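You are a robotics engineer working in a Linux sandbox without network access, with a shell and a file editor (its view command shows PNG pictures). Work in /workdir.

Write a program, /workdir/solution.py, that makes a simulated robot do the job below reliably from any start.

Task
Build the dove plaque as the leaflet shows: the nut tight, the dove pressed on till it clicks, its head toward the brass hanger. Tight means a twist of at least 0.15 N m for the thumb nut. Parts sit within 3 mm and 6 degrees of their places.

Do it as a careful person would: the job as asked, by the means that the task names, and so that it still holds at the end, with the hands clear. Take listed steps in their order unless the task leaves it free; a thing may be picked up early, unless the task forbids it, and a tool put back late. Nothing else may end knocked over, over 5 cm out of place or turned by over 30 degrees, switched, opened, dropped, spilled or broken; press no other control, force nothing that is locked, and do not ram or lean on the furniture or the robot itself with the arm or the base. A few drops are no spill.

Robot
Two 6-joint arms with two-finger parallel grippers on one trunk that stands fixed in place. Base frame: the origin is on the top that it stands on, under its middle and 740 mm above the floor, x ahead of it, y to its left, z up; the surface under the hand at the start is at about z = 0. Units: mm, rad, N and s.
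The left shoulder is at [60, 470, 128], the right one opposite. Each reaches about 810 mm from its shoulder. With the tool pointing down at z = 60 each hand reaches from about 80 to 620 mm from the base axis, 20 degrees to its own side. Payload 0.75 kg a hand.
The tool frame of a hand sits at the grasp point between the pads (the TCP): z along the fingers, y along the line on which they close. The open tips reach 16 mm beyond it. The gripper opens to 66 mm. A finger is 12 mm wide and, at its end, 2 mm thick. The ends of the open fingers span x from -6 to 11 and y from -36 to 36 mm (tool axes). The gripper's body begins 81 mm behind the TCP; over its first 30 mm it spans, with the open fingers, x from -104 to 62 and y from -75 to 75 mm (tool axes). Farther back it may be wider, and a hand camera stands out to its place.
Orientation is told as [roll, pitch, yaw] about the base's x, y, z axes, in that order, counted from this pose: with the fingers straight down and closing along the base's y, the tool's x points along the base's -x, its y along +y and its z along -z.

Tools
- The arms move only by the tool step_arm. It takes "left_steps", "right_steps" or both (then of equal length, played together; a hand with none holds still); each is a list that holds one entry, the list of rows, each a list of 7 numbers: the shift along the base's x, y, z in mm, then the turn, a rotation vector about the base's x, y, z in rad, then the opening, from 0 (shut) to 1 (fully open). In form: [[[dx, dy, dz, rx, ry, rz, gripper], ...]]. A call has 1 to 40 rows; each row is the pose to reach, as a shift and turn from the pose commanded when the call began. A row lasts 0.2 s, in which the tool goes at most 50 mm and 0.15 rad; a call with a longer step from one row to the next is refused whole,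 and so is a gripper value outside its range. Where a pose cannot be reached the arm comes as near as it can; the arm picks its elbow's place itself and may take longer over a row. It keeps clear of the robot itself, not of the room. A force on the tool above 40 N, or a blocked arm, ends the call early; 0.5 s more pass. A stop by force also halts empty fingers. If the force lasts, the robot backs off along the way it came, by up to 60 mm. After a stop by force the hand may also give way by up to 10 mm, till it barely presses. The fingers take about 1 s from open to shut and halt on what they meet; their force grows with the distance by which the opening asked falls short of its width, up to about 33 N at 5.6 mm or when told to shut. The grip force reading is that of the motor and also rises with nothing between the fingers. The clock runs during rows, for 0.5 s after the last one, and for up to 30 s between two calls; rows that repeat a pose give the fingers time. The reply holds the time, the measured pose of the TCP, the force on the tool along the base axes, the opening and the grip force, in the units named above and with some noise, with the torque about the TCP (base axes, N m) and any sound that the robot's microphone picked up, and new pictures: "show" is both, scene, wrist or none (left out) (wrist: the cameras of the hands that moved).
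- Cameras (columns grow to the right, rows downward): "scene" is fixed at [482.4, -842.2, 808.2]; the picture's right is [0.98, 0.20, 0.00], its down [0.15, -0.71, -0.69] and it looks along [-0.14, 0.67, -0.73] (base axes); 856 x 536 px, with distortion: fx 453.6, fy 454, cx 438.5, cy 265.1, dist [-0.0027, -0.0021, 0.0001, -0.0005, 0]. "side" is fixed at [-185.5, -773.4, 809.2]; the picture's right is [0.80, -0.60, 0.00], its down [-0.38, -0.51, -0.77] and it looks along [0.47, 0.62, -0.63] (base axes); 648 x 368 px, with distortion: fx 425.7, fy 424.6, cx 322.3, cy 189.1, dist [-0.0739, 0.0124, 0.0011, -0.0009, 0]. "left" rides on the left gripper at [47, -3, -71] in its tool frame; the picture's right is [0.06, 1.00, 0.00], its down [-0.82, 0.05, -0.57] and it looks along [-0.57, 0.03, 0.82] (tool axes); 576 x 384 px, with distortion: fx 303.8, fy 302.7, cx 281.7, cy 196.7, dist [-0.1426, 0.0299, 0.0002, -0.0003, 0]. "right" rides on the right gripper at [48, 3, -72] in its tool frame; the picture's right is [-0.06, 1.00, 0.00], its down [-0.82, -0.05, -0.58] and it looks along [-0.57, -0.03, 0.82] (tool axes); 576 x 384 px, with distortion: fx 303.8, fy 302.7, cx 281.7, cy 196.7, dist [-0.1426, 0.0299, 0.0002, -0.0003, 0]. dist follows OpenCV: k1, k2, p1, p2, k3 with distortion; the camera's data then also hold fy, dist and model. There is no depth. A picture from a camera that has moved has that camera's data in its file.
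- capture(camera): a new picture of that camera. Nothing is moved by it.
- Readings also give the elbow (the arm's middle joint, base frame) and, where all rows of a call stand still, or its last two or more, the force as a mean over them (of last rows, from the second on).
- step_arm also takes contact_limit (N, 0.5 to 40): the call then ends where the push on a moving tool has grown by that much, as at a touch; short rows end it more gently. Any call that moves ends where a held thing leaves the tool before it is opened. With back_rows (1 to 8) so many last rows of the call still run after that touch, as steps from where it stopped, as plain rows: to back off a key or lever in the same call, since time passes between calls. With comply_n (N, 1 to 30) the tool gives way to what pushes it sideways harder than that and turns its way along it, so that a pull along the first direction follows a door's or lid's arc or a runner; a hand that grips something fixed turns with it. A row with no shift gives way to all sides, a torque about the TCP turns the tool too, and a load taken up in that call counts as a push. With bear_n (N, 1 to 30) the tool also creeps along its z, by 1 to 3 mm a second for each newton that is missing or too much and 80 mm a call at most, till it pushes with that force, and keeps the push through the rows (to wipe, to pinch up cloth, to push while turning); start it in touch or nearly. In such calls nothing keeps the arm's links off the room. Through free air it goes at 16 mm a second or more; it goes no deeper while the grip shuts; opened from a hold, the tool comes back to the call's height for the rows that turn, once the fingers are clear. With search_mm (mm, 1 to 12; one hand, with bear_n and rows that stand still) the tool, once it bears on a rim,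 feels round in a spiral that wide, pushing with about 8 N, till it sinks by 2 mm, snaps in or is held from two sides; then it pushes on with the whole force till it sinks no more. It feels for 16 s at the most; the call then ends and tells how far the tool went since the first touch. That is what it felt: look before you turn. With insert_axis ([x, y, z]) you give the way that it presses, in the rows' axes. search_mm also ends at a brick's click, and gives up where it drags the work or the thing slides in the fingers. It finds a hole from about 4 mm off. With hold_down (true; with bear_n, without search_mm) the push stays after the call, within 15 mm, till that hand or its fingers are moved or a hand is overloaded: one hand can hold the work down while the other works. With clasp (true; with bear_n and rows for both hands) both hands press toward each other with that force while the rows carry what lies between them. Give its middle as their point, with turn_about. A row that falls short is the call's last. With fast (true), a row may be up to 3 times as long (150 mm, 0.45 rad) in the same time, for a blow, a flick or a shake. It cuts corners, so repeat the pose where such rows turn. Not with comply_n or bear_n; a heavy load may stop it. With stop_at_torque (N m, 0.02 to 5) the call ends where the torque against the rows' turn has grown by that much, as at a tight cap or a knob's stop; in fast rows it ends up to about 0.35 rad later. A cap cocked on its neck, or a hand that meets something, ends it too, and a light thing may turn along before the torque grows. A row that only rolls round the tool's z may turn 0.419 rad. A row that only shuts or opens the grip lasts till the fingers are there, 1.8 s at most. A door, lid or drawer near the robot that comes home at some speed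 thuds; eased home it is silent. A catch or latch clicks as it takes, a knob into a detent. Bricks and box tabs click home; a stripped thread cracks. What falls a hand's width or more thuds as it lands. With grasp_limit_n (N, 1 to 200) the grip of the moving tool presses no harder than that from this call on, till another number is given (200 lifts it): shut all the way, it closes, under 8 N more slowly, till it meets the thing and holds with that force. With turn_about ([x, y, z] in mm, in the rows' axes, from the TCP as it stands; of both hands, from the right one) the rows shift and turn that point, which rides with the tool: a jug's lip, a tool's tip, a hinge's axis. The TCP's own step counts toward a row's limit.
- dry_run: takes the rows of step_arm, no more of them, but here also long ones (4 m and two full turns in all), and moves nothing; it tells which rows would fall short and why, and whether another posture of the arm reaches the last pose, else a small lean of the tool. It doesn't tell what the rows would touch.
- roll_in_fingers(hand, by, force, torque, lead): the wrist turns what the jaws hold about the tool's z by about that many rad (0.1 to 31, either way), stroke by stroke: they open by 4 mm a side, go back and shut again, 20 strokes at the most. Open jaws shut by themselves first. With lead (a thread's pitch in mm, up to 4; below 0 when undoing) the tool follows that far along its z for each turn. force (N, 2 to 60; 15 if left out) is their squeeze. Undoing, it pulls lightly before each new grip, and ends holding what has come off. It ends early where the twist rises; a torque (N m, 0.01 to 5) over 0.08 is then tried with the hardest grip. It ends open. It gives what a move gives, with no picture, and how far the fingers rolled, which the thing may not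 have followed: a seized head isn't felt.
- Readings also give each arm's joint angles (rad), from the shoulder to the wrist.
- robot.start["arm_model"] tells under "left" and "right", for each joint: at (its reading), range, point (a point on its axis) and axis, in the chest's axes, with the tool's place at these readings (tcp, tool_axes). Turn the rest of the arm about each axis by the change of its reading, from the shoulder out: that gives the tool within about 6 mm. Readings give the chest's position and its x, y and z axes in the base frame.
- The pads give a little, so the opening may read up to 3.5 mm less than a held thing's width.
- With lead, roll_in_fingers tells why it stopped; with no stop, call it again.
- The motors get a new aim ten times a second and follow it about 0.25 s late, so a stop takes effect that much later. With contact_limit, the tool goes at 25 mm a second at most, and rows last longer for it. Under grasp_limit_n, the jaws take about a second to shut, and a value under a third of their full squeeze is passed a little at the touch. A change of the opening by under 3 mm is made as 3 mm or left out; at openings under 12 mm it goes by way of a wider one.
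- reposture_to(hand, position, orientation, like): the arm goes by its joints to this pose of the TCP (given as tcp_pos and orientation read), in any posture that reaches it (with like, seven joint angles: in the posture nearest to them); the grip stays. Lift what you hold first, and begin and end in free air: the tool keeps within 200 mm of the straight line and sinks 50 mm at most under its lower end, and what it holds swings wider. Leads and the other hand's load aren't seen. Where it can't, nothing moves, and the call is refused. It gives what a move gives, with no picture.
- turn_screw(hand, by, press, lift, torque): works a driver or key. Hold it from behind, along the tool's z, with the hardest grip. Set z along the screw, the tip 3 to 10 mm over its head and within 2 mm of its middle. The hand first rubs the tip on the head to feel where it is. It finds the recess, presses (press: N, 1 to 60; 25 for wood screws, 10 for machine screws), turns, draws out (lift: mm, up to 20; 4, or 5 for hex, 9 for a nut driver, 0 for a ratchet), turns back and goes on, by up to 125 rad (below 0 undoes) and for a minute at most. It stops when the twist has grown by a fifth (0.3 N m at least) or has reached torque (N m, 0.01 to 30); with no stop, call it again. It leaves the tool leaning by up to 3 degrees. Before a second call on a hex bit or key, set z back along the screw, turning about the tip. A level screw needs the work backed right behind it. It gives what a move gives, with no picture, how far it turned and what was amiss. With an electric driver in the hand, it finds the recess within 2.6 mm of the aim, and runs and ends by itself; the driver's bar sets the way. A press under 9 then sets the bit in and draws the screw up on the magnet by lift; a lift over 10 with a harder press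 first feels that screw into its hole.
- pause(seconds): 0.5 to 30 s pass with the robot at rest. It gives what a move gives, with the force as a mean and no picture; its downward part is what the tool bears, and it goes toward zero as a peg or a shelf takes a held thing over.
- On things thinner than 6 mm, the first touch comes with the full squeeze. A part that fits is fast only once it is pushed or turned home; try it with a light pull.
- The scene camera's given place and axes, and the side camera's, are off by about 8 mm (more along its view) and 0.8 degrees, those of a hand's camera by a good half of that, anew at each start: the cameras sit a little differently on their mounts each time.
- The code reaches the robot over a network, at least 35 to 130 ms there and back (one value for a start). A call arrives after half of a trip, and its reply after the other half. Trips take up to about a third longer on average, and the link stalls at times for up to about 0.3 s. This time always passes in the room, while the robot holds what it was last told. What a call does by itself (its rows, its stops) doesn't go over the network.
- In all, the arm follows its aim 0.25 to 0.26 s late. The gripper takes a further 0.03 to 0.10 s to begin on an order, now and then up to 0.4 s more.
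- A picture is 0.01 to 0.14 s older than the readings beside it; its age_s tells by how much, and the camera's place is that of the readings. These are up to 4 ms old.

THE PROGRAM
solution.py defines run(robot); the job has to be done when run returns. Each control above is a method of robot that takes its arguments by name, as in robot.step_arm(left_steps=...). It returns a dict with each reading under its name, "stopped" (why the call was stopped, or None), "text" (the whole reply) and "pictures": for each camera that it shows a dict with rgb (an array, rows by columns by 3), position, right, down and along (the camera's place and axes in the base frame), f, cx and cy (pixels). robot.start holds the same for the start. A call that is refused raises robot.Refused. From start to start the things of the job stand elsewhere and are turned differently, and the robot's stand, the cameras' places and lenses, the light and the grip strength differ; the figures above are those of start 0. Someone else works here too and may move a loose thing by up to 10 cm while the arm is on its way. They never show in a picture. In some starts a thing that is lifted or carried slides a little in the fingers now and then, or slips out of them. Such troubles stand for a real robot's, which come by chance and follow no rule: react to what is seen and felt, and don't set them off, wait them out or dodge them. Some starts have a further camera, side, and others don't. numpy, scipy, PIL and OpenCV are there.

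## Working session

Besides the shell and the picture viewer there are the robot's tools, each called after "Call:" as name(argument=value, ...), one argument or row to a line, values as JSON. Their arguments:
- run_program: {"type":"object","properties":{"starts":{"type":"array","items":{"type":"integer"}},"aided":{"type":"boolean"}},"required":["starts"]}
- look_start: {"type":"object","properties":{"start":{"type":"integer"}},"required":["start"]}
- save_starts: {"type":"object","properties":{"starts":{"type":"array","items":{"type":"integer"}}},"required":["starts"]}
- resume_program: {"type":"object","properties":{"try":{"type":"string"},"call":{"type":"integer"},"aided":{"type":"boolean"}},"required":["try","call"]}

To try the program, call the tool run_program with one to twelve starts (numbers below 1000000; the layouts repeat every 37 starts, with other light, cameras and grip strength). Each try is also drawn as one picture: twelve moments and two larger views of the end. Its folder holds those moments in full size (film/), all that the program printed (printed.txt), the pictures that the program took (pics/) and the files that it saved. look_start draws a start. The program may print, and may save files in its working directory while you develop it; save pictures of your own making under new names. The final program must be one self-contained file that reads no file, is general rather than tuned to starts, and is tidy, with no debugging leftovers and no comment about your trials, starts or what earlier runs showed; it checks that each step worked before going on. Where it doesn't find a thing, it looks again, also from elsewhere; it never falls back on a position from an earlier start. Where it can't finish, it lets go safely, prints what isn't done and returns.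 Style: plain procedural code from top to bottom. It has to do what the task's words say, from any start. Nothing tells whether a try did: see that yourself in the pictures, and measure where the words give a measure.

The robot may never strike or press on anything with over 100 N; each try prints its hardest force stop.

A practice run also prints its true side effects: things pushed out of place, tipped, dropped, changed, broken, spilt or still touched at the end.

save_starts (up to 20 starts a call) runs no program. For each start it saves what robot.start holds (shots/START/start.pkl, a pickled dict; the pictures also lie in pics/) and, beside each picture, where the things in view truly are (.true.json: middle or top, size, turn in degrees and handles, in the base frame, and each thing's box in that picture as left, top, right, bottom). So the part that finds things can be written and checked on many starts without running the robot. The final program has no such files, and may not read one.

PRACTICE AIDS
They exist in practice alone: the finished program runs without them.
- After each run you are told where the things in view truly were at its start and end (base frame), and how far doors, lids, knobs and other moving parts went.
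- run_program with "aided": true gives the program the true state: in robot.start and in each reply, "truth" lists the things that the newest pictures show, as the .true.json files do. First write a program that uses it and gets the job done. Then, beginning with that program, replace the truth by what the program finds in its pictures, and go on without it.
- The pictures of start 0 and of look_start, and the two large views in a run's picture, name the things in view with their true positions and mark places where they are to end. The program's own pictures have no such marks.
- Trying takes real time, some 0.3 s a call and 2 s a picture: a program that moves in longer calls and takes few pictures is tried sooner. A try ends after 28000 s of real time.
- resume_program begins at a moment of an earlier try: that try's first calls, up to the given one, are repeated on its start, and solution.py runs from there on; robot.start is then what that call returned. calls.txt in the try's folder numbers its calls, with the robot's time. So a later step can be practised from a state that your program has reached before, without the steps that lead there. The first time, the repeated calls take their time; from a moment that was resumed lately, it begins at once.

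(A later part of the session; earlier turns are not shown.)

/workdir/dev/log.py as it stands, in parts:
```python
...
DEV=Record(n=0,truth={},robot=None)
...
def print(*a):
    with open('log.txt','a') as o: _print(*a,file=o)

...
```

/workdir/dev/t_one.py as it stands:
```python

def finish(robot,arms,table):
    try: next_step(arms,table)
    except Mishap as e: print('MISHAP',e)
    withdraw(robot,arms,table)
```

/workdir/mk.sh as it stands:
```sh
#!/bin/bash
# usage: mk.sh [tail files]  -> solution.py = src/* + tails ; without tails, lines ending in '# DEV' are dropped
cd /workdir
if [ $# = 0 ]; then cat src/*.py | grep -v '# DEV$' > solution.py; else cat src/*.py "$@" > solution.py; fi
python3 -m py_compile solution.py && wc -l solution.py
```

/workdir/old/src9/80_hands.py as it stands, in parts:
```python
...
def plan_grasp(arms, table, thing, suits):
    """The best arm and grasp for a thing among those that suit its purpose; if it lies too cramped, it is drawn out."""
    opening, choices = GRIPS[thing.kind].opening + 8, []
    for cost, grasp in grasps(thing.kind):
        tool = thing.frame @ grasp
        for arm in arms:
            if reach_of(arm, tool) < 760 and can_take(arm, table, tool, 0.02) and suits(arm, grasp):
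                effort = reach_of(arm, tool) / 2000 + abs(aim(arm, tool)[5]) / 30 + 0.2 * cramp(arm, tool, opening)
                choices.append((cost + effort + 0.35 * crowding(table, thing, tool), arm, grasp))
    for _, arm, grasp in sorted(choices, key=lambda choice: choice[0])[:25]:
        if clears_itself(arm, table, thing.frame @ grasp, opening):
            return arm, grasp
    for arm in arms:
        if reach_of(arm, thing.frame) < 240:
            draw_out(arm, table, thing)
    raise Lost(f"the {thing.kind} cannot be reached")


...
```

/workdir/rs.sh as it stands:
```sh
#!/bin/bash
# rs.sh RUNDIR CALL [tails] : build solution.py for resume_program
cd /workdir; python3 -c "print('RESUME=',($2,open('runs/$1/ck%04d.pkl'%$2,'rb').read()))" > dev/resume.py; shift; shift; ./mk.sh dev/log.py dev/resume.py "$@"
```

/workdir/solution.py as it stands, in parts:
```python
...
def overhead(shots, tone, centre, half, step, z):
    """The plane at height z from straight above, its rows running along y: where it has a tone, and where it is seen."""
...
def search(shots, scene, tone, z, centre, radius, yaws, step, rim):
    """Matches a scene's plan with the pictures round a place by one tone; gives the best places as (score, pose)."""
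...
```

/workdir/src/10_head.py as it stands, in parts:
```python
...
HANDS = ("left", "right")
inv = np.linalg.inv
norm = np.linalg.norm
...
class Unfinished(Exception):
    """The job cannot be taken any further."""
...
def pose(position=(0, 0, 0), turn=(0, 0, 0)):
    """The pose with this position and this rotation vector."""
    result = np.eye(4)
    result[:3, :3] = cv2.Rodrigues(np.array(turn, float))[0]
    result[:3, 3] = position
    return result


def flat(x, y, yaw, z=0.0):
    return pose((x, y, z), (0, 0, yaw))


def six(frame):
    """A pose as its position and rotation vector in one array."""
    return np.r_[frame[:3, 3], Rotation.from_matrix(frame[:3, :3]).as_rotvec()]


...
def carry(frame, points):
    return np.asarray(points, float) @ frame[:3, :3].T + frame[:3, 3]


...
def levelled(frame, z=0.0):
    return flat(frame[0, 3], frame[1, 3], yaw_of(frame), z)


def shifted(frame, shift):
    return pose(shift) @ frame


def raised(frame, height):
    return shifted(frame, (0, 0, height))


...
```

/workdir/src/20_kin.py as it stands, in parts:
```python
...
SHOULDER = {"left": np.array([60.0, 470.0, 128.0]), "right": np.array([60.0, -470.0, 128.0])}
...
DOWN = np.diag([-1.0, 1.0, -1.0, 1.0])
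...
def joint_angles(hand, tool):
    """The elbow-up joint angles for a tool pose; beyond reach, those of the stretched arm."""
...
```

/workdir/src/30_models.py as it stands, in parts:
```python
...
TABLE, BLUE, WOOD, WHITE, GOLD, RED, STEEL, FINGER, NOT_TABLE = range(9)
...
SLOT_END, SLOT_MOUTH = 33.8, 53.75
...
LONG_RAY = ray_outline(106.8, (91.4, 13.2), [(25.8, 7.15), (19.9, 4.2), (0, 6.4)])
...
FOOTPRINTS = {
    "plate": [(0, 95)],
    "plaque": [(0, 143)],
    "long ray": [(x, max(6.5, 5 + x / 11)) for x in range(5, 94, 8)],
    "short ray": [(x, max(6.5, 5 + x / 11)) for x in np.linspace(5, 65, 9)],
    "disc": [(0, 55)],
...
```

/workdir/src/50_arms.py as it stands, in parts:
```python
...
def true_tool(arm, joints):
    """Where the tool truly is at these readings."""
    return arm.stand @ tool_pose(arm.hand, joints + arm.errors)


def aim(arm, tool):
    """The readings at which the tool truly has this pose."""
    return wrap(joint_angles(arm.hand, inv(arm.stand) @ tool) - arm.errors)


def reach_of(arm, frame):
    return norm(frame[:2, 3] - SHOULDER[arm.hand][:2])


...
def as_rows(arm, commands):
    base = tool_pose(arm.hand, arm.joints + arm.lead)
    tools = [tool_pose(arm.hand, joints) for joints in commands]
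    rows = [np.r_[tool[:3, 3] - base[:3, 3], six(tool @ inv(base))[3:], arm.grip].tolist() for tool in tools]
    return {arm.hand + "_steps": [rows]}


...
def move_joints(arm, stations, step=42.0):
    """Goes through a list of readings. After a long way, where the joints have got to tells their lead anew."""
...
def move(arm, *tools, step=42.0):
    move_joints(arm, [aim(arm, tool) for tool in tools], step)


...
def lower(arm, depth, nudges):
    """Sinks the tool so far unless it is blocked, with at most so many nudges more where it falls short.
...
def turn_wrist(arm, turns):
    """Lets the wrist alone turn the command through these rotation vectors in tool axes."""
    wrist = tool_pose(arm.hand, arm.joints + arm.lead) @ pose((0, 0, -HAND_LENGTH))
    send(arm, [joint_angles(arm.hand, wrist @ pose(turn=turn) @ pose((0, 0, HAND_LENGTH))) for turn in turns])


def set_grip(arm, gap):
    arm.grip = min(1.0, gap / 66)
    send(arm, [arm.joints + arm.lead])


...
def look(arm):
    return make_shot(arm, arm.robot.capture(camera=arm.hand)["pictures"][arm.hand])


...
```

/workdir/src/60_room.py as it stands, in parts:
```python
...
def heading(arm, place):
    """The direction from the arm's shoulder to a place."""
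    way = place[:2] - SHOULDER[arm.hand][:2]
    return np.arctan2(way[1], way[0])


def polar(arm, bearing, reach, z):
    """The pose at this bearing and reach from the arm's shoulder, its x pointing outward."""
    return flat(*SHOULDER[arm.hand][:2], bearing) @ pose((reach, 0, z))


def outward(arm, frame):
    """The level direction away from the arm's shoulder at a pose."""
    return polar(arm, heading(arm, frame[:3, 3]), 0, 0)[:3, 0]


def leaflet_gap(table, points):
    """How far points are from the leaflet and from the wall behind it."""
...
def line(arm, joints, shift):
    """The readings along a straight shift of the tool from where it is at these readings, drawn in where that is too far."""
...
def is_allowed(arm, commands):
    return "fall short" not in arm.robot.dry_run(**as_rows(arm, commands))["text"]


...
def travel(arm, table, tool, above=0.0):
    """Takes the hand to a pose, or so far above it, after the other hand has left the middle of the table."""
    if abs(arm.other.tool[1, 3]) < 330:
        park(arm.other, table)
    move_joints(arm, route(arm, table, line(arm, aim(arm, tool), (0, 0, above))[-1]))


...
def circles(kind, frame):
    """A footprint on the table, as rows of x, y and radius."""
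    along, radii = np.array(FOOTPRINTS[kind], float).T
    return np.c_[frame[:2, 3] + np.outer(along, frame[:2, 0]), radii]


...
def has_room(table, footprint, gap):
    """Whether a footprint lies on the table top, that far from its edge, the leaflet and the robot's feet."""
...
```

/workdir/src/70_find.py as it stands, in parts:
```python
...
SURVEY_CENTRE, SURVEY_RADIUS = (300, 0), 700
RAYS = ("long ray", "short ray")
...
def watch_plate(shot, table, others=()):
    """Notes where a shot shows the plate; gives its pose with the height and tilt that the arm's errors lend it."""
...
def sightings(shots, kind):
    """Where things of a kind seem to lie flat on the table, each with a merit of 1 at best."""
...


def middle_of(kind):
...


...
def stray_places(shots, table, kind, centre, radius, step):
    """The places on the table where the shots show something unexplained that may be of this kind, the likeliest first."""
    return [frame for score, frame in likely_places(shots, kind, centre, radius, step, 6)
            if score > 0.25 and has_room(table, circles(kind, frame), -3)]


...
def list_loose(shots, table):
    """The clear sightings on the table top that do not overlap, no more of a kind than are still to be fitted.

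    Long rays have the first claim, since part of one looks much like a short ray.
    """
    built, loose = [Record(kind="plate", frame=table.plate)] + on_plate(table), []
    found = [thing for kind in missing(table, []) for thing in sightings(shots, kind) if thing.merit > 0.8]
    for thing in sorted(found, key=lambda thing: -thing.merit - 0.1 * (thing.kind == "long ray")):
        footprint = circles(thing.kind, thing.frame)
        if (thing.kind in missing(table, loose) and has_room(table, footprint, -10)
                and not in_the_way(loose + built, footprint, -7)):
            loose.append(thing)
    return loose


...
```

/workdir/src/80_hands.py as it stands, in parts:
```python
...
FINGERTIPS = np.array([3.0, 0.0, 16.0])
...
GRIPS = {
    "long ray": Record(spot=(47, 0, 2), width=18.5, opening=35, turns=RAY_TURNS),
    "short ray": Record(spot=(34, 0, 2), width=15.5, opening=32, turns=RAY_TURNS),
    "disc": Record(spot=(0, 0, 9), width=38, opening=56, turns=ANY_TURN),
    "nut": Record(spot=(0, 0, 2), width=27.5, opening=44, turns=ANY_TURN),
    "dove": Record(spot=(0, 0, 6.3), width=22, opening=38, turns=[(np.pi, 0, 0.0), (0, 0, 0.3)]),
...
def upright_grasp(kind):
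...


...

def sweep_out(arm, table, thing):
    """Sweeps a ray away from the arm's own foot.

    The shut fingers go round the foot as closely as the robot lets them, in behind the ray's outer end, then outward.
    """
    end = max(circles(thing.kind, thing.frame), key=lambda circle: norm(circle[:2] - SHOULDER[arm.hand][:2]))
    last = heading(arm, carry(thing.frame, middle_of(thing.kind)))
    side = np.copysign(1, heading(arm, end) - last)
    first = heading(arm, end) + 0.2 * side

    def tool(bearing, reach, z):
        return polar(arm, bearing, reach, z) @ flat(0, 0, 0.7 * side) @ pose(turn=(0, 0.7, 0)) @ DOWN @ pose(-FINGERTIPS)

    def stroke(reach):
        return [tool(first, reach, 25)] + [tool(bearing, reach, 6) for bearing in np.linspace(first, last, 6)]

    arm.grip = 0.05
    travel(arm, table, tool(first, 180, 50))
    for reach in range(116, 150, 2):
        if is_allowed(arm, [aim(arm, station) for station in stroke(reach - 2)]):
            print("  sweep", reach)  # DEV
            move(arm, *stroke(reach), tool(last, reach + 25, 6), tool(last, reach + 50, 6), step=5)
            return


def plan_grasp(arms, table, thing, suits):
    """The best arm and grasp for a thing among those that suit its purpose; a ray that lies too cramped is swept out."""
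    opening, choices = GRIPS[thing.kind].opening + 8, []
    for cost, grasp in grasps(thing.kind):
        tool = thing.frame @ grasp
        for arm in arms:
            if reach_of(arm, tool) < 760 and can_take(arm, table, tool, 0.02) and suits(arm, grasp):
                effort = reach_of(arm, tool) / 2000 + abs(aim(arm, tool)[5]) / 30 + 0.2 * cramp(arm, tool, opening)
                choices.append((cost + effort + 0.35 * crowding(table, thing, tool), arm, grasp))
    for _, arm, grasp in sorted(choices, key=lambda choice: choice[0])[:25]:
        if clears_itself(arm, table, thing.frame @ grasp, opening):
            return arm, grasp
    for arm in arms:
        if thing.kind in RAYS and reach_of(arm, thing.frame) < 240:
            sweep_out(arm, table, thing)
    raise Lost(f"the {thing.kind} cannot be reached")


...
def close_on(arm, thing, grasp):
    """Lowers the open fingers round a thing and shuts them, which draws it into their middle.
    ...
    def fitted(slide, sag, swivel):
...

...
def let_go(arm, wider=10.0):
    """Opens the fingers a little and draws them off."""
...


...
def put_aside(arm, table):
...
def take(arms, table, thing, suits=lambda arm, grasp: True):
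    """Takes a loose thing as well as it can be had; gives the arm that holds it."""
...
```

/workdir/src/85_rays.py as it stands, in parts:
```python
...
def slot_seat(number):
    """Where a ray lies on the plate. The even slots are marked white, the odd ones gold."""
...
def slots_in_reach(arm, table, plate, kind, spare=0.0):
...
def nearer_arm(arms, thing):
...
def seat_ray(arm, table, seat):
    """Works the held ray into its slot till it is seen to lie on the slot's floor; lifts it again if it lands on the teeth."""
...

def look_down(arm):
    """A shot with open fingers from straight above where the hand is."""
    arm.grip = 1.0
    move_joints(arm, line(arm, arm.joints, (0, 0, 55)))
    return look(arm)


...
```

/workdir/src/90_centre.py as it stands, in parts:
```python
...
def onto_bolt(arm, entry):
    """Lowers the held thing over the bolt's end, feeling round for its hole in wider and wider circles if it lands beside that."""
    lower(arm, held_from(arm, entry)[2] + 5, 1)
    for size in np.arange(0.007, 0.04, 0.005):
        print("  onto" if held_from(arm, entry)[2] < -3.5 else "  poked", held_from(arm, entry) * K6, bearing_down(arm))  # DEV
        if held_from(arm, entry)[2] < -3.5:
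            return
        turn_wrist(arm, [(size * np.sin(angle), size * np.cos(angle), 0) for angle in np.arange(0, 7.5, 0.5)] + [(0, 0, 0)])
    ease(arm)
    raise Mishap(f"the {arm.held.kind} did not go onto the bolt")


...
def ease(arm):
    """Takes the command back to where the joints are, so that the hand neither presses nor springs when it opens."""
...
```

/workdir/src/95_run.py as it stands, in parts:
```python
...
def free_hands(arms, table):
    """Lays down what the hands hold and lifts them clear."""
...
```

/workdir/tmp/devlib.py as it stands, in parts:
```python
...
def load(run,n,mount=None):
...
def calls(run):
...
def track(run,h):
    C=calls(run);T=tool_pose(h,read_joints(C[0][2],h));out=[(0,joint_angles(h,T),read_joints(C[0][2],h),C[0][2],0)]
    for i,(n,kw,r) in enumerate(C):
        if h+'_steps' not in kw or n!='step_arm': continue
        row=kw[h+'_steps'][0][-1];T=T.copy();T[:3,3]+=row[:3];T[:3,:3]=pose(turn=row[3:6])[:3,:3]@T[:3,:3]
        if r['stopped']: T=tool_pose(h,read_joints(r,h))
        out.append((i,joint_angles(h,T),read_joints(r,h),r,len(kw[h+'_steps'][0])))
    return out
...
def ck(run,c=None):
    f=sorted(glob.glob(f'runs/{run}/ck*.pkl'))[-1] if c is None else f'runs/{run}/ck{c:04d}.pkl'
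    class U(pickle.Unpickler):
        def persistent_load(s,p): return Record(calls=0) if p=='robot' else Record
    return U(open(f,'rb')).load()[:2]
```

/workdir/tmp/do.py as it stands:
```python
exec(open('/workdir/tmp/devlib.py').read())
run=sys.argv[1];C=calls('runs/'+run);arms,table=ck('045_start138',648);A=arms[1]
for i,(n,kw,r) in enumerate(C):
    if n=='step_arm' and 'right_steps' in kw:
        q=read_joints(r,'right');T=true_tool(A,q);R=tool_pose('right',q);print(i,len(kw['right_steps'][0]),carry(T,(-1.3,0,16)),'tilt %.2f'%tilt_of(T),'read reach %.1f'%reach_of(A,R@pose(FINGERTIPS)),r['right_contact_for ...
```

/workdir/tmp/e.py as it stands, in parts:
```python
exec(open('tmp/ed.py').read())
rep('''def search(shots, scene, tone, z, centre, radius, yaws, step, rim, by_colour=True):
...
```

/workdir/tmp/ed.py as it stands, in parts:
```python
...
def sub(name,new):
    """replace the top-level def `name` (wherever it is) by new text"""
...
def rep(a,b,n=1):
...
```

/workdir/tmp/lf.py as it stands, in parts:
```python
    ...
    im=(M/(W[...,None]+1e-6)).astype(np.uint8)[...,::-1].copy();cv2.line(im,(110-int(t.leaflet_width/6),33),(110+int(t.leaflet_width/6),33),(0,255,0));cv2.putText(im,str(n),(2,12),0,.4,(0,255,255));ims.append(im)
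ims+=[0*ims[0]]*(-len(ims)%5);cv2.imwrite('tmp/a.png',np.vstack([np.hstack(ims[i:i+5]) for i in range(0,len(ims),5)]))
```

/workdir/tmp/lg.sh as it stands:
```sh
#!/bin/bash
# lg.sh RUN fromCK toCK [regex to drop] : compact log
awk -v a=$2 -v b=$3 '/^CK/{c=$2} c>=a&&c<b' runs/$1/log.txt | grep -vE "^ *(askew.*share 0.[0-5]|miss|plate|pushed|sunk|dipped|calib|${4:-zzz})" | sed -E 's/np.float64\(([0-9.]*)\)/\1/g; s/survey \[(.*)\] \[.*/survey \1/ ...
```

```bash
cd /workdir
python3 - <<'E'
exec(open('tmp/ed.py').read())
sub('sweep_out','''def hook_out(arm, table, thing):
    """Draws a thing away from the arm's own foot, with the shut fingers behind it as far as the robot lets them go."""
    ends = [thing.frame @ pose(middle_of(thing.kind) * (1 + 0.35 * side)) for side in (1, -1)]
    spot = max(ends, key=lambda end: reach_of(arm, end))
    back = reach_of(arm, spot) - min(radius for _, radius in FOOTPRINTS[thing.kind])

    def tool(reach, z):
        return polar(arm, heading(arm, spot[:3, 3]), reach, z) @ pose(turn=(0, 0.6, 0)) @ DOWN @ pose(-FINGERTIPS)

    arm.grip = 0.05
    travel(arm, table, tool(back + 60, 60))
    for reach in np.arange(back - 20, back + 1, 2):
        if is_allowed(arm, [aim(arm, tool(reach - 2, z)) for z in (30, 7)]):
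            print("  hook", reach, back)  # DEV
            move(arm, tool(reach, 30), *[tool(reach + out, 7) for out in (0, 25, 50, 75)], step=5)
            return
''')
rep('''        if thing.kind in RAYS and reach_of(arm, thing.frame) < 240:
            sweep_out(''','''        if reach_of(arm, thing.frame) < 240:
            hook_out(''')
rep("a ray that lies too cramped is swept out.","if it lies too cramped, it is hooked out.")
E
./rs.sh 045_start138 648 dev/t_one.py
```

```text
2162 solution.py
```

Call:
resume_program(
  try="045_start138",
  call=648,
  aided=true,
)

```text
start 138: the program ran to its end; ended at 1293 s after 39 calls; force stops 0; side effects: none; picture: runs/049_start138/film.png
truly, at the start (base frame, mm): back plate middle [236.0, -13.0, 31.0], turned -102.0 degrees; long ray middle [48.0, 105.0, 6.0], turned -145.0 degrees; long ray middle [80.0, 329.0, 6.0], turned -26.0 degrees; long ray middle [235.0, 318.0, 6.0], turned 1.0 degrees; long ray middle [369.0, 138.0, 6.0], turned -150.0 degrees; long ray middle [401.0, 325.0, 6.0], turned -36.0 degrees; long ray middle [281.0, 254.0, 6.0], turned 177.0 degrees; short ray middle [340.0, -177.0, 6.0], turned -18.0 degrees; short ray middle [-44.0, -158.0, 6.0], turned -52.0 degrees; short ray middle [325.0, -451.0, 6.0], turned 83.0 degrees; short ray middle [252.0, -186.0, 6.0], turned 105.0 degrees; short ray middle [33.0, -346.0, 6.0], turned -11.0 degrees; short ray middle [472.0, -285.0, 6.0], turned 2.0 degrees; clamp disc middle [209.0, -371.0, 9.0], turned 97.0 degrees; thumb nut middle [160.0, -248.0, 6.0], turned -113.0 degrees; wooden dove middle [446.0, 464.0, 9.0], turned 23.0 degrees
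truly, at the end (base frame, mm): back plate middle [230.0, -14.0, 31.0], turned -103.0 degrees; long ray middle [145.0, 52.0, 15.0], turned 136.0 degrees; long ray middle [189.0, -94.0, 15.0], turned -103.0 degrees; long ray middle [273.0, -68.0, 15.0], turned -42.0 degrees; long ray middle [125.0, -33.0, 15.0], turned -163.0 degrees; long ray middle [292.0, 17.0, 15.0], turned 17.0 degrees; long ray middle [229.0, 76.0, 15.0], turned 76.0 degrees; short ray middle [278.0, -24.0, 15.0], turned -12.0 degrees; short ray middle [159.0, -60.0, 15.0], turned -134.0 degrees; short ray middle [188.0, 60.0, 15.0], turned 107.0 degrees; short ray middle [139.0, 8.0, 15.0], turned 167.0 degrees; short ray middle [33.0, -346.0, 6.0], turned -11.0 degrees; short ray middle [229.0, -77.0, 15.0], turned -73.0 degrees; clamp disc middle [209.0, -371.0, 9.0], turned 97.0 degrees; thumb nut middle [160.0, -248.0, 6.0], turned -113.0 degrees; wooden dove middle [446.0, 464.0, 9.0], turned 23.0 degrees
```

```bash
cd /workdir && python3 tmp/do.py 049_start138; cat runs/049_start138/log.txt
```

```text
1 1 [281.63 -24.25  95.53] tilt 0.01 read reach 487.1 [0.6, 1.0, -5.4] None 
27 21 [   8.7  -288.33   58.03] tilt 0.59 read reach 178.4 [0.2, 3.3, 6.7] None 
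39 14 [ 234.   -348.49  154.09] tilt 0.00 read reach 202.0 [7.8, 6.9, 5.2] None 
MISHAP the short ray cannot be reached
```

```bash
cd /workdir && python3 - <<'E'
exec(open('/workdir/tmp/devlib.py').read())
C=calls('runs/049_start138')
for i in (27,28,31,34,38): print(i,C[i][0],np.array(C[i][1]['right_steps'][0][-2:]),C[i][2]['text'][:230].replace("the arm would meet the robot's body; short by",'body'))
C=calls('runs/048_start138')
k=[i for i,c in enumerate(C) if c[0]=='step_arm'];print(k)
for i in (k[3]+4,k[3]+11,k[3]+18): print(i,np.array(C[i][1]['right_steps'][0][-1]),C[i][2]['text'][:400])
E
```

```text
27 step_arm [[-276.17 -259.91  -60.9    -0.65    0.05    0.63    0.05]
 [-276.17 -259.91  -60.9    -0.65    0.05    0.63    0.05]] clock: 1289.0
left_tcp_pos: [236.1, 353.4, 170.4]
left_orientation: [0.047, 0.014, -0.656]
left_contact_force: [6.0, -5.2, 1.3]
left_moment: [-0.13, -0.36, 0.01]
left_finger_gap: 65.7
left_gripper_force: 0.1
left_joint angles: [0.
28 dry_run [[ 22.87 -81.08 -29.16  -0.01  -0.01  -0.     0.05]
 [ 23.34 -81.22 -52.03  -0.01  -0.01  -0.01   0.05]] right hand would fall short: row 1, 2 (row 1: body 29.0 mm and 0.0 rad; no clear posture reaches the last pose from here)
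31 dry_run [[ 21.33 -75.28 -29.2   -0.01  -0.01  -0.     0.05]
 [ 21.8  -75.42 -52.07  -0.01  -0.01  -0.01   0.05]] right hand would fall short: row 1, 2 (row 1: body 22.0 mm and 0.0 rad; no clear posture reaches the last pose from here)
34 dry_run [[ 19.8  -69.48 -29.24  -0.01  -0.01  -0.     0.05]
 [ 20.25 -69.61 -52.12  -0.01  -0.01  -0.01   0.05]] right hand would fall short: row 1, 2 (row 1: body 16.0 mm and 0.0 rad; no clear posture reaches the last pose from here; it does with the tool turned by [-0.506, -0.122, 0.017] rad about t
38 dry_run [[ 17.75 -61.74 -29.3   -0.01  -0.01  -0.     0.05]
 [ 18.19 -61.87 -52.18  -0.01  -0.01  -0.01   0.05]] right hand would fall short: row 1 (row 1: body 7.0 mm and 0.0 rad; another posture of the arm reaches the last pose)
[1, 58, 115, 172, 229, 286]
176 [  23.   -110.4   -53.51    0.03   -0.02    0.03    0.05] right hand would fall short: row 37, 38, 39, 40 (row 37: the arm would meet the robot's body; short by 4.0 mm and 0.0 rad; no clear posture reaches the last pose from here)
183 [  22.59 -108.13  -55.81   -0.16   -0.06    0.03    0.05] right hand would fall short: row 40 (row 40: the arm would meet the robot's body; short by 3.0 mm and 0.0 rad; no clear posture reaches the last pose from here; it does with the tool turned by [-0.157, -0.175, 0.122] rad about the base axes)
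190 [  22.27 -106.37  -58.52   -0.36   -0.09    0.03    0.05] every row is in reach
```

```bash
cd /workdir && cat > dev/t_probe.py <<'E'

import re
def finish(robot,arms,table):
    arm=arms[1]
    for b in (0.4,1.87):
      for grip in (0.05,0.5):
        arm.grip=grip
        travel(arm,table,polar(arm,b,230,70)@pose(turn=(0,0.5,0))@DOWN);set_grip(arm,66*grip)
        for roll_,lean in ((0,0.3),(0,0.6),(1.57,0.3)):
          o=[]
          for z in (6,12,30,60):
            for step in (2,6,24):
                t=lambda r,z:joint_angles('right',polar(arm,b,r,z)@pose(turn=(0,lean,0))@DOWN@flat(0,0,roll_)@pose(-FINGERTIPS))
                R=[230,200]+list(range(176,100,-step))
                x=robot.dry_run(**as_rows(arm,[t(230,60),t(200,z)]+[t(r,z) for r in R[2:]]))['text']
                m=re.search(r'fall short: row (\d+).*?short by ([\d.]+)',x);o.append(('%d'%(R[int(m[1])-1]+float(m[2]))+('' if "robot's body" in x else 'j')) if m else '-')
            o.append('|')
          print(b,grip,roll_,lean,*o)
E
./rs.sh 045_start138 648 dev/t_probe.py
```

```text
2175 solution.py
```

Call:
resume_program(
  try="045_start138",
  call=648,
)

```text
start 138: the program ran to its end; ended at 1304 s after 152 calls; force stops 0; side effects: none; picture: runs/050_start138/film.png
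truly, at the start (base frame, mm): back plate middle [236.0, -13.0, 31.0], turned -102.0 degrees; long ray middle [48.0, 105.0, 6.0], turned -145.0 degrees; long ray middle [80.0, 329.0, 6.0], turned -26.0 degrees; long ray middle [235.0, 318.0, 6.0], turned 1.0 degrees; long ray middle [369.0, 138.0, 6.0], turned -150.0 degrees; long ray middle [401.0, 325.0, 6.0], turned -36.0 degrees; long ray middle [281.0, 254.0, 6.0], turned 177.0 degrees; short ray middle [340.0, -177.0, 6.0], turned -18.0 degrees; short ray middle [-44.0, -158.0, 6.0], turned -52.0 degrees; short ray middle [325.0, -451.0, 6.0], turned 83.0 degrees; short ray middle [252.0, -186.0, 6.0], turned 105.0 degrees; short ray middle [33.0, -346.0, 6.0], turned -11.0 degrees; short ray middle [472.0, -285.0, 6.0], turned 2.0 degrees; clamp disc middle [209.0, -371.0, 9.0], turned 97.0 degrees; thumb nut middle [160.0, -248.0, 6.0], turned -113.0 degrees; wooden dove middle [446.0, 464.0, 9.0], turned 23.0 degrees
truly, at the end (base frame, mm): back plate middle [230.0, -14.0, 31.0], turned -103.0 degrees; long ray middle [145.0, 52.0, 15.0], turned 136.0 degrees; long ray middle [189.0, -94.0, 15.0], turned -103.0 degrees; long ray middle [273.0, -68.0, 15.0], turned -42.0 degrees; long ray middle [125.0, -33.0, 15.0], turned -163.0 degrees; long ray middle [292.0, 17.0, 15.0], turned 17.0 degrees; long ray middle [229.0, 76.0, 15.0], turned 76.0 degrees; short ray middle [278.0, -24.0, 15.0], turned -12.0 degrees; short ray middle [159.0, -60.0, 15.0], turned -134.0 degrees; short ray middle [188.0, 60.0, 15.0], turned 107.0 degrees; short ray middle [139.0, 8.0, 15.0], turned 167.0 degrees; short ray middle [33.0, -346.0, 6.0], turned -11.0 degrees; short ray middle [229.0, -77.0, 15.0], turned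 -73.0 degrees; clamp disc middle [209.0, -371.0, 9.0], turned 97.0 degrees; thumb nut middle [160.0, -248.0, 6.0], turned -113.0 degrees; wooden dove middle [446.0, 464.0, 9.0], turned 23.0 degrees
```

```bash
cd /workdir && cat runs/050_start138/log.txt
```

```text
0.4 0.05 0 0.3 122 121 121 | 122 121 121 | 124 123 124 | 124 124 125 |
0.4 0.05 0 0.6 112 112 113 | 115 115 115 | 123 123 123 | 123 124 123 |
0.4 0.05 1.57 0.3 127 127 128 | 127 127 128 | 127 127 127 | 123 124 124 |
0.4 0.5 0 0.3 120 120 120 | 120 120 120 | 123 122 124 | 124 124 125 |
0.4 0.5 0 0.6 111 111 112 | 114 113 115 | 123 123 123 | 123 123 123 |
0.4 0.5 1.57 0.3 141 141 142 | 141 141 142 | 141 141 140 | 137 137 137 |
1.87 0.05 0 0.3 120 119 120 | 120 119 120 | 121 122 121 | 122 122 123 |
1.87 0.05 0 0.6 110 109 110 | 113 112 113 | 121 121 122 | 121 121 124 |
1.87 0.05 1.57 0.3 125 125 123 | 125 125 123 | 124 125 124 | 122 121 121 |
1.87 0.5 0 0.3 118 117 117 | 118 117 117 | 121 120 121 | 121 122 123 |
1.87 0.5 0 0.6 108 108 108 | 111 111 111 | 120 121 122 | 120 121 122 |
1.87 0.5 1.57 0.3 139 139 139 | 139 139 139 | 139 139 138 | 136 136 135 |
```

```bash
cd /workdir && python3 - <<'E'
exec(open('tmp/ed.py').read())
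sub('hook_out','''def hook_out(arm, table, thing):
    """Draws a thing away from the arm's own foot.

    The shut fingers come down beside its outer end, as close to the foot as the robot lets them, and go in behind it.
    """
    end = max(circles(thing.kind, thing.frame), key=lambda circle: norm(circle[:2] - SHOULDER[arm.hand][:2]))
    middle = heading(arm, carry(thing.frame, middle_of(thing.kind)))
    side = np.copysign(1 / norm(end[:2] - SHOULDER[arm.hand][:2]), heading(arm, end) - middle)
    beside, behind = heading(arm, end) + side * (end[2] + 16), (2 * heading(arm, end) + middle) / 3

    def tool(bearing, reach, z):
        return polar(arm, bearing, reach, z) @ pose(turn=(0, 0.45, 0)) @ DOWN @ pose(-FINGERTIPS)

    def way_behind(reach):
        return [tool(beside, reach + 12, 30), tool(beside, reach, 6), tool(behind, reach, 6)]

    arm.grip = 0.05
    travel(arm, table, tool(beside, 180, 60))
    for reach in range(108, 140, 2):
        if is_allowed(arm, [aim(arm, station) for station in way_behind(reach - 2)]):
            print("  hook", reach)  # DEV
            move(arm, *way_behind(reach), tool(middle, reach + 35, 6), tool(middle, reach + 70, 6), step=5)
            return
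''')
E
./rs.sh 045_start138 648 dev/t_one.py
```

```text
2169 solution.py
```

Call:
resume_program(
  try="045_start138",
  call=648,
)

```text
start 138: the program ran to its end; ended at 1303 s after 40 calls; force stops 0; side effects: none; picture: runs/051_start138/film.png
truly, at the start (base frame, mm): back plate middle [236.0, -13.0, 31.0], turned -102.0 degrees; long ray middle [48.0, 105.0, 6.0], turned -145.0 degrees; long ray middle [80.0, 329.0, 6.0], turned -26.0 degrees; long ray middle [235.0, 318.0, 6.0], turned 1.0 degrees; long ray middle [369.0, 138.0, 6.0], turned -150.0 degrees; long ray middle [401.0, 325.0, 6.0], turned -36.0 degrees; long ray middle [281.0, 254.0, 6.0], turned 177.0 degrees; short ray middle [340.0, -177.0, 6.0], turned -18.0 degrees; short ray middle [-44.0, -158.0, 6.0], turned -52.0 degrees; short ray middle [325.0, -451.0, 6.0], turned 83.0 degrees; short ray middle [252.0, -186.0, 6.0], turned 105.0 degrees; short ray middle [33.0, -346.0, 6.0], turned -11.0 degrees; short ray middle [472.0, -285.0, 6.0], turned 2.0 degrees; clamp disc middle [209.0, -371.0, 9.0], turned 97.0 degrees; thumb nut middle [160.0, -248.0, 6.0], turned -113.0 degrees; wooden dove middle [446.0, 464.0, 9.0], turned 23.0 degrees
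truly, at the end (base frame, mm): back plate middle [230.0, -14.0, 31.0], turned -103.0 degrees; long ray middle [145.0, 52.0, 15.0], turned 136.0 degrees; long ray middle [189.0, -94.0, 15.0], turned -103.0 degrees; long ray middle [273.0, -68.0, 15.0], turned -42.0 degrees; long ray middle [125.0, -33.0, 15.0], turned -163.0 degrees; long ray middle [292.0, 17.0, 15.0], turned 17.0 degrees; long ray middle [229.0, 76.0, 15.0], turned 76.0 degrees; short ray middle [278.0, -24.0, 15.0], turned -12.0 degrees; short ray middle [159.0, -60.0, 15.0], turned -134.0 degrees; short ray middle [188.0, 60.0, 15.0], turned 107.0 degrees; short ray middle [139.0, 8.0, 15.0], turned 167.0 degrees; short ray middle [62.0, -344.0, 6.0], turned -23.0 degrees; short ray middle [229.0, -77.0, 15.0], turned -73.0 degrees; clamp disc middle [209.0, -371.0, 9.0], turned 97.0 degrees; thumb nut middle [160.0, -248.0, 6.0], turned -113.0 degrees; wooden dove middle [446.0, 464.0, 9.0], turned 23.0 degrees
```

```bash
cd /workdir && python3 tmp/do.py 051_start138; cat runs/051_start138/log.txt
```

```text
1 1 [281.63 -24.25  95.53] tilt 0.01 read reach 487.1 [0.6, 1.0, -5.4] None 
27 24 [ -37.48 -311.68   59.33] tilt 0.45 read reach 174.4 [-0.4, 2.8, 7.0] None 
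38 40 [  25.06 -282.2     3.22] tilt 0.46 read reach 179.4 [1.1, -10.9, 0.1] None 
39 3 [  23.56 -274.16    2.88] tilt 0.46 read reach 187.6 [0.5, -11.2, 1.4] None 
40 15 [ 234.76 -349.66  154.57] tilt 0.00 read reach 202.0 [8.4, 6.4, 5.2] None 
  hook 126
MISHAP the short ray cannot be reached
```

```bash
cd /workdir && python3 - <<'E'
exec(open('tmp/ed.py').read())
sub('hook_out','''def shove_out(arm, table, thing):
    """Shoves a thing from beside the arm's own foot into the open with the side of the shut fingers, a ray lengthwise."""
    middle = levelled(thing.frame @ pose(middle_of(thing.kind)))
    if thing.kind in RAYS:
        way = middle[:3, 0] * np.copysign(1, middle[:3, 0] @ outward(arm, middle))
    else:
        way = np.cross(outward(arm, middle), (0, 0, np.copysign(1, heading(arm, middle[:3, 3]))))
    behind = shifted(middle, -(middle_of(thing.kind)[0] + FOOTPRINTS[thing.kind][-1][1] + 10) * way)
    start = pose((*behind[:2, 3], 6), (0, 0, heading(arm, behind[:3, 3])))
    out, tool = start[:3, 0], start @ pose(turn=(0, 0.7, 0)) @ DOWN @ pose(-FINGERTIPS)
    arm.grip = 0.05
    travel(arm, table, raised(shifted(tool, 60 * out), 50))
    for aside in range(-5, 12, 2):
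        stroke = [raised(shifted(tool, (aside + 25) * out), 25)]
        stroke += [shifted(tool, aside * out + distance * way) for distance in (0, 25, 50, 75)]
        if is_allowed(arm, [aim(arm, shifted(station, -2 * out)) for station in stroke]):
            print("  shove", aside)  # DEV
            move(arm, *stroke, step=5)
            return
''')
rep("hook_out(","shove_out(");rep("it is hooked out","it is shoved out")
E
./rs.sh 045_start138 648 dev/t_one.py
```

```text
2165 solution.py
```

Call:
resume_program(
  try="045_start138",
  call=648,
)

```text
start 138: the program ran to its end; ended at 1300 s after 30 calls; force stops 0; side effects: none; picture: runs/052_start138/film.png
truly, at the start (base frame, mm): back plate middle [236.0, -13.0, 31.0], turned -102.0 degrees; long ray middle [48.0, 105.0, 6.0], turned -145.0 degrees; long ray middle [80.0, 329.0, 6.0], turned -26.0 degrees; long ray middle [235.0, 318.0, 6.0], turned 1.0 degrees; long ray middle [369.0, 138.0, 6.0], turned -150.0 degrees; long ray middle [401.0, 325.0, 6.0], turned -36.0 degrees; long ray middle [281.0, 254.0, 6.0], turned 177.0 degrees; short ray middle [340.0, -177.0, 6.0], turned -18.0 degrees; short ray middle [-44.0, -158.0, 6.0], turned -52.0 degrees; short ray middle [325.0, -451.0, 6.0], turned 83.0 degrees; short ray middle [252.0, -186.0, 6.0], turned 105.0 degrees; short ray middle [33.0, -346.0, 6.0], turned -11.0 degrees; short ray middle [472.0, -285.0, 6.0], turned 2.0 degrees; clamp disc middle [209.0, -371.0, 9.0], turned 97.0 degrees; thumb nut middle [160.0, -248.0, 6.0], turned -113.0 degrees; wooden dove middle [446.0, 464.0, 9.0], turned 23.0 degrees
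truly, at the end (base frame, mm): back plate middle [230.0, -14.0, 31.0], turned -103.0 degrees; long ray middle [145.0, 52.0, 15.0], turned 136.0 degrees; long ray middle [189.0, -94.0, 15.0], turned -103.0 degrees; long ray middle [273.0, -68.0, 15.0], turned -42.0 degrees; long ray middle [125.0, -33.0, 15.0], turned -163.0 degrees; long ray middle [292.0, 17.0, 15.0], turned 17.0 degrees; long ray middle [229.0, 76.0, 15.0], turned 76.0 degrees; short ray middle [278.0, -24.0, 15.0], turned -12.0 degrees; short ray middle [159.0, -60.0, 15.0], turned -134.0 degrees; short ray middle [188.0, 60.0, 15.0], turned 107.0 degrees; short ray middle [139.0, 8.0, 15.0], turned 167.0 degrees; short ray middle [-30.0, -342.0, 6.0], turned -21.0 degrees; short ray middle [229.0, -77.0, 15.0], turned -73.0 degrees; clamp disc middle [209.0, -371.0, 9.0], turned 97.0 degrees; thumb nut middle [160.0, -248.0, 6.0], turned -113.0 degrees; wooden dove middle [446.0, 464.0, 9.0], turned 23.0 degrees
```

```bash
cd /workdir && python3 tmp/do.py 052_start138; cat runs/052_start138/log.txt
```

```text
1 1 [281.63 -24.25  95.53] tilt 0.01 read reach 487.1 [0.6, 1.0, -5.4] None 
27 20 [ 108.67 -294.22   53.77] tilt 0.69 read reach 173.5 [1.8, 3.2, 6.5] None 
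29 37 [  17.92 -346.39    2.44] tilt 0.70 read reach 125.1 [1.0, -9.4, 4.3] None 
30 14 [ 233.32 -352.83  154.28] tilt 0.01 read reach 198.9 [-0.9, 1.3, -5.2] None 
  shove -5
MISHAP the short ray cannot be reached
```

```bash
cd /workdir && cat dev/t_rays_only.py; ./rs.sh 045_start138 648 dev/t_rays_only.py
```

```text
_next_step=next_step
def next_step(arms,table):
    if len(table.fitted)>=12 and table.inspected: raise Unfinished('test done')
    _next_step(arms,table)
2165 solution.py
```

Call:
resume_program(
  try="045_start138",
  call=648,
  aided=true,
)

```text
start 138: the program ran to its end; ended at 1509 s after 127 calls; force stops 0; side effects: none; picture: runs/053_start138/film.png
truly, at the start (base frame, mm): back plate middle [236.0, -13.0, 31.0], turned -102.0 degrees; long ray middle [48.0, 105.0, 6.0], turned -145.0 degrees; long ray middle [80.0, 329.0, 6.0], turned -26.0 degrees; long ray middle [235.0, 318.0, 6.0], turned 1.0 degrees; long ray middle [369.0, 138.0, 6.0], turned -150.0 degrees; long ray middle [401.0, 325.0, 6.0], turned -36.0 degrees; long ray middle [281.0, 254.0, 6.0], turned 177.0 degrees; short ray middle [340.0, -177.0, 6.0], turned -18.0 degrees; short ray middle [-44.0, -158.0, 6.0], turned -52.0 degrees; short ray middle [325.0, -451.0, 6.0], turned 83.0 degrees; short ray middle [252.0, -186.0, 6.0], turned 105.0 degrees; short ray middle [33.0, -346.0, 6.0], turned -11.0 degrees; short ray middle [472.0, -285.0, 6.0], turned 2.0 degrees; clamp disc middle [209.0, -371.0, 9.0], turned 97.0 degrees; thumb nut middle [160.0, -248.0, 6.0], turned -113.0 degrees; wooden dove middle [446.0, 464.0, 9.0], turned 23.0 degrees
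truly, at the end (base frame, mm): back plate middle [230.0, -13.0, 31.0], turned -103.0 degrees; long ray middle [145.0, 52.0, 15.0], turned 136.0 degrees; long ray middle [189.0, -94.0, 15.0], turned -103.0 degrees; long ray middle [273.0, -68.0, 15.0], turned -42.0 degrees; long ray middle [125.0, -34.0, 15.0], turned -163.0 degrees; long ray middle [292.0, 17.0, 15.0], turned 17.0 degrees; long ray middle [229.0, 76.0, 15.0], turned 76.0 degrees; short ray middle [278.0, -24.0, 15.0], turned -12.0 degrees; short ray middle [159.0, -60.0, 15.0], turned -134.0 degrees; short ray middle [188.0, 60.0, 15.0], turned 107.0 degrees; short ray middle [139.0, 8.0, 15.0], turned 167.0 degrees; short ray middle [257.0, 44.0, 15.0], turned 47.0 degrees; short ray middle [229.0, -77.0, 15.0], turned -73.0 degrees; clamp disc middle [209.0, -371.0, 9.0], turned 97.0 degrees; thumb nut middle [160.0, -248.0, 6.0], turned -113.0 degrees; wooden dove middle [446.0, 464.0, 9.0], turned 23.0 degrees
```

```bash
cd /workdir && tmp/lg.sh 053_start138 600 2000 'SLOT|plate|miss|sunk|held|pushed|seen|home|dipped|fingers|slot|askew' | cut -c1-150 | head -50
```

```text
CK 648 11 t 1281
 shove -5
MISHAP the short cannot be reached call 677
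CK 677 11 t 1296
survey disc.96 nut.95 dove.92] [477 34 0. 0. 0. -0.14
CK 712 11 t 1355
CK 721 11 t 1378
take short right [-76 -327 -0.4 -0.02 0.01 -0.38] [6. 0. 0. -0. -0. -3.14] call 723
 see short 173 0.98 n 98 [0.27 0.17 0.45 0.06 -0.42 -0.04]
 down [1.23 -1.15 0.42] reach 170 6.2
 gap 15 [1.45 -1.35 0.3]
 aside short [-42 -260 0. 0. 0. 0.28]
CK 736 11 t 1412
take short right [-41 -261 0. 0. 0. 0.28] [0. 0. 0. 0. 0. 0.] call 736
 see short 174 0.95 n 100 [-0.46 -0.13 0.32 -0.05 -0.22 -3.56]
 down [0.86 -2.97 -0.81] reach 228 3.9
 gap 15 [0.96 -3.16 -1.23]
CK 765 12 t 1465
CK 774 12 t 1493
Stopped, because test done. Not done: 1 x disc to be put on; 1 x nut to be put on; 1 x dove to be put on; the nut to be tightened
```

```bash
cd /workdir; cat dev/t_near.py; python3 - <<'E'
exec(open('/workdir/tmp/devlib.py').read())
o=np.array(LONG_RAY);m=cv2.moments(o.astype(np.float32));print(m['m10']/m['m00']+SLOT_END)
E
tmp/lg.sh 045_start111 700 1000 'SLOT|plate|miss |sunk|held|pushed|seen|home|dipped|fingers|slot|askew|down|gap' | cut -c1-150 | head -50
```

```text
def next_step(arms,table):
    free_hands(arms,table)
    if not table.known: return survey(arms,table)
    r=lambda t:reach_of(nearer_arm(arms,t),t.frame@pose(GRIPS[t.kind].spot))
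    near=[t for t in table.loose if r(t)<175 or r(t)>590 or norm(carry(t.frame,GRIPS[t.kind].spot)[:2])<160]
    if not near: raise Unfinished('test done')
    put_aside(take(arms,table,near[0]),table)
94.22683948875607
CK 703 8 t 1465
take short right [295 -277 0.19 0. -0. -0.23] [0. 0. 0. 0. 0. 0.] call 703
 see short 168 0.99 n 95 [-0.07 1.2 0.88 0.01 -1.03 -3.01]
CK 737 9 t 1524
take short right [214 -226 0.22 -0. -0. -1.48] [0. 0. 0. 0. 0. 0.] call 737
 see short 174 0.92 n 95 [-1.14 0.5 0.9 -0.1 -1.33 2.24]
CK 773 10 t 1597
take short right [151 -370 0.23 -0. -0. -0.06] [0.24 1.17 0. 0. 0. -0.4] call 778
 see short 180 0.80 n 76 [0.54 1.06 0.14 0.13 -0.48 -6.72]
CK 809 11 t 1658
MISHAP a short is missing call 809
CK 809 11 t 1658
survey nut.96 disc.96 dove.93] [565 54 0. 0. 0. -0.18
 SHORT 850 arm can: row 3 (row 3: the arm would meet the robot's body; short by 4.0 mm and 0.122 rad)
CK 870 11 t 1787
CK 879 10 t 1809
take long right [242 -12 19 0.06 0.18 -0.65] [0. 0. 0. 0. 0. 0.] call 879
 see long 220 0.96 n 132 [-2.14 -0.05 0.67 -0.15 -1.54 1.17]
 aside long [226 -173 0. 0. 0. -0.68]
CK 895 10 t 1852
take long right [226 -175 0. 0. 0. -0.68] [0. 0. 0. 0. 0. 0.] call 895
 see long 222 0.95 n 123 [0.7 -0.26 0.05 0.02 -0.28 3.92]
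CK 931 11 t 1906
MISHAP a short is missing call 931
CK 931 11 t 1906
survey disc.97 nut.97 shor.95 dove.93] [565 60 0. 0. 0. -0.19
CK 960 11 t 1944
CK 969 11 t 1971
take short right [544 -167 0.14 0. -0. -1.71] [-2.36 0. -0.12 0. 0.15 0.] call 969
 see short 246 1.00 n 106 [1.28 -0.26 0.85 -0.09 -1.12 0.7]
 aside short [476 -236 0. 0. 0. -1.16]
CK 981 11 t 2007
take short right [475 -234 0. 0. 0. -1.16] [0. 0. 0. 0. 0. 0.] call 981
 see short 247 0.92 n 97 [-0.04 0.23 0.87 -0.08 -1.09 0.16]
```

```bash
cd /workdir && cat tmp/sc.py; python3 - <<'E'
exec(open('/workdir/tmp/devlib.py').read())
run='runs/045_start111'
cs=sorted(int(f[-8:-4]) for f in glob.glob(run+'/ck*.pkl'));arms,t=ck(run[5:],cs[1]);shots=[load(run,k) for k in range(2,16)]
for s in shots: a=arms[HANDS.index(s.hand)];s.camera=true_tool(a,s.joints)@a.mount
print(six(t.leaflet),t.leaflet_width)
for x in sightings(shots,'short ray'):
    f=circles(x.kind,x.frame)
    if x.merit>.6: print(carry(x.frame,middle_of(x.kind))[:2],'%.2f'%x.merit,has_room(t,f,-10),leaflet_gap(t,f*(1,1,0)).min().round(),min(cv2.pointPolygonTest(t.outline,(float(a),float(b)),True) for a,b,_ in f))
m=overhead(shots,TABLE,SURVEY_CENTRE,175,4,0)[0]
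cv2.imwrite('tmp/a.png',cv2.resize((m*255).astype(np.uint8),None,fx=2,fy=2))
E
grep -E "^survey" runs/045_start111/log.txt | cut -c1-400 | sed "s/[(',)]//g"
```

```text
exec(open('/workdir/tmp/devlib.py').read())
# sc.py cols scale RUN:call|RUN:sN ... plain shots
ims=[];sc=float(sys.argv[2])
for a in sys.argv[3:]:
    r,c=a.split(':');run='runs/'+r
    n=int(c[1:]) if c[0]=='s' else [i for i in range(nshots(run)) if pickle.load(open(f'{run}/shot{i:03d}.pkl','rb'))['call']<=int(c)][-1]
    s=load(run,n);im=cv2.resize(s.picture['rgb'][...,::-1],None,fx=sc,fy=sc,interpolation=cv2.INTER_AREA).copy();cv2.putText(im,f'{a} s{n}',(4,im.shape[0]-6),0,.5,(0,255,255));ims.append(im)
grid(ims,int(sys.argv[1]))
[566.83  65.5    0.     0.     0.    -0.17] 449.2910436707291
[ 285.66 -159.55] 0.84 True 190.0 399.3056365430145
[ 538.77 -203.51] 0.94 True 15.0 210.49734480107313
[ 194.2  -184.47] 0.90 True 255.0 299.50134172391597
[ 330.11 -285.3 ] 0.93 True 162.0 346.34000662261064
[ 298.37 -359.32] 0.87 True 215.0 245.59090023813042
[ 187.06 -372.29] 0.83 True 269.0 233.93298020417987
[ 537.8  -207.17] 0.61 True 19.0 205.5245227452038
[155.91 245.18] 0.60 True 367.0 220.56339841178422
survey [long 0.95 long 0.93 long 0.88 long 0.88 long 0.88 disc 0.98 long 0.87 nut 0.95 shor 0.94 dove 0.94 shor 0.93 shor 0.9 shor 0.87 shor 0.84 shor 0.83] [566.83  65.5    0.     0.     0.    -0.17] []
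survey [long 0.96 long 0.94 long 0.9 long 0.89 disc 0.97 nut 0.96 long 0.85 shor 0.94 shor 0.94 shor 0.93 dove 0.92 shor 0.86 shor 0.83] [565.6   54.75   0.     0.     0.    -0.18] [long ray short ray]
survey [nut 0.96 disc 0.96 dove 0.93] [565.6   54.75   0.     0.     0.    -0.18] [short ray]
survey [disc 0.97 nut 0.97 shor 0.95 dove 0.93] [565.27  60.75   0.     0.     0.    -0.19] []
```

View /workdir/tmp/a.png

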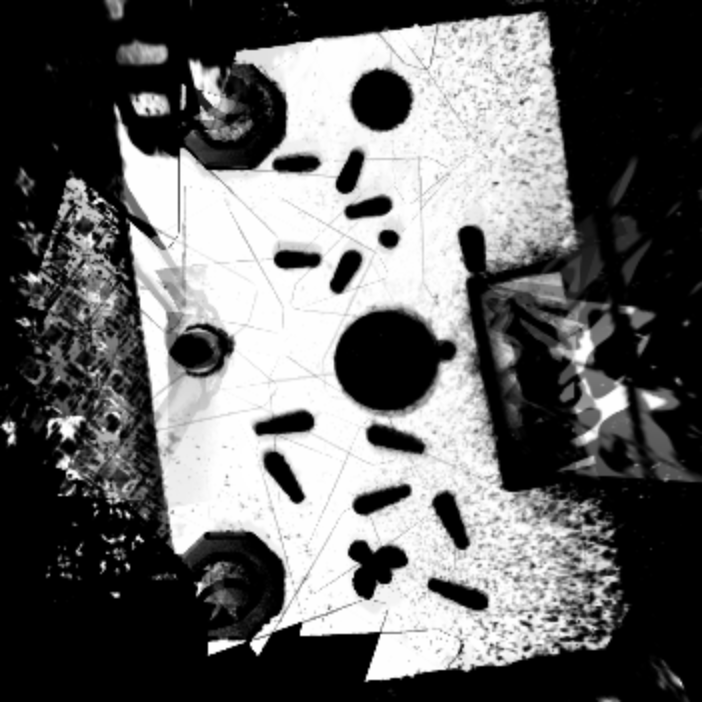

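```bash
cd /workdir && python3 - <<'E'
exec(open('tmp/ed.py').read())
rep("has_room(table, footprint, -10)","has_room(table, footprint.mean(axis=0)[None], -10)")
rep("has_room(table, circles(kind, frame), -3)]","has_room(table, circles(kind, frame).mean(axis=0)[None], -3)]")
rep('''        ease(arm)
        let_go(arm, 8)
        check_ray''','''        leave_ray(arm)
        check_ray''')
rep('''def look_down(arm):''','''def leave_ray(arm):
    ease(arm)
    let_go(arm, 8)


def look_down(arm):''')
E
cat > dev/t_release.py <<'E'

DEV.k=0;DEV.again=[];DEV.rounds=0
def leave_ray(arm):
    DEV.k+=1;v=DEV.v=(DEV.k+DEV.k//12)%4;T=arm.tool
    if v==0: ease(arm)
    if v==1: ease(arm);turn_wrist(arm,[(0,0.005,0),(0,0.011,0)])
    if v==2: set_grip(arm,arm.gap+8)
    if v==3:
        ease(arm);lower(arm,0.8,3);arm.grip=(arm.gap+8)/66;turn_wrist(arm,[(0,a,0) for a in (0.008,0.011,0.014,0.017,0.02)])
    DEV.note='v %d reach %.0f q6 %.1f moved %s'%(v,reach_of(arm,arm.tool),arm.joints[5],carry(inv(T)@arm.tool,FINGERTIPS)-FINGERTIPS)
    let_go(arm,8 if v<2 else 0)
_check=check_ray
def check_ray(arm,table,thing,number):
    try: _check(arm,table,thing,number);print('REL ok',DEV.note,'x %.2f'%(inv(slot_seat(number))@thing.seat)[0,3])
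    except Mishap: print('REL BAD',DEV.note);raise
_next_step=next_step
def next_step(arms,table):
    free_hands(arms,table)
    r=lambda t:reach_of(nearer_arm(arms,t),t.frame@pose(GRIPS[t.kind].spot))
    near=[t for t in table.loose if r(t)<160]
    if table.known and near: return put_aside(take(arms,table,near[0]),table)
    if len(table.fitted)<6 or not table.known:
        table.inspected=table.inspected or table.known and len([t for t in table.loose+table.fitted if t.kind=='long ray'])==6
        return _next_step(arms,table)
    if not DEV.again:
        DEV.rounds+=1;DEV.again=[1,3,5,7,9,11]
        if DEV.rounds>3: raise Unfinished('test done')
    n=DEV.again.pop();thing=[t for t in table.fitted if t.slot==n][0];table.fitted.remove(thing);table.loose.append(thing);thing.frame=table.plate@slot_seat(n)
    arm=[a for a in arms if n in slots_in_reach(a,table,table.plate,'long ray',0.0)][0]
    g=upright_grasp('long ray');arm.grip=0.5;travel(arm,table,thing.frame@g,above=60);thing.frame=watch_plate(look(arm),table)@slot_seat(n);close_on(arm,thing,g)
    move_joints(arm,line(arm,arm.joints,(0,0,40)))
    seat_ray(arm,table,slot_seat(n));leave_ray(arm);check_ray(arm,table,thing,n)
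E
./mk.sh dev/log.py dev/t_release.py
```

```text
2195 solution.py
```

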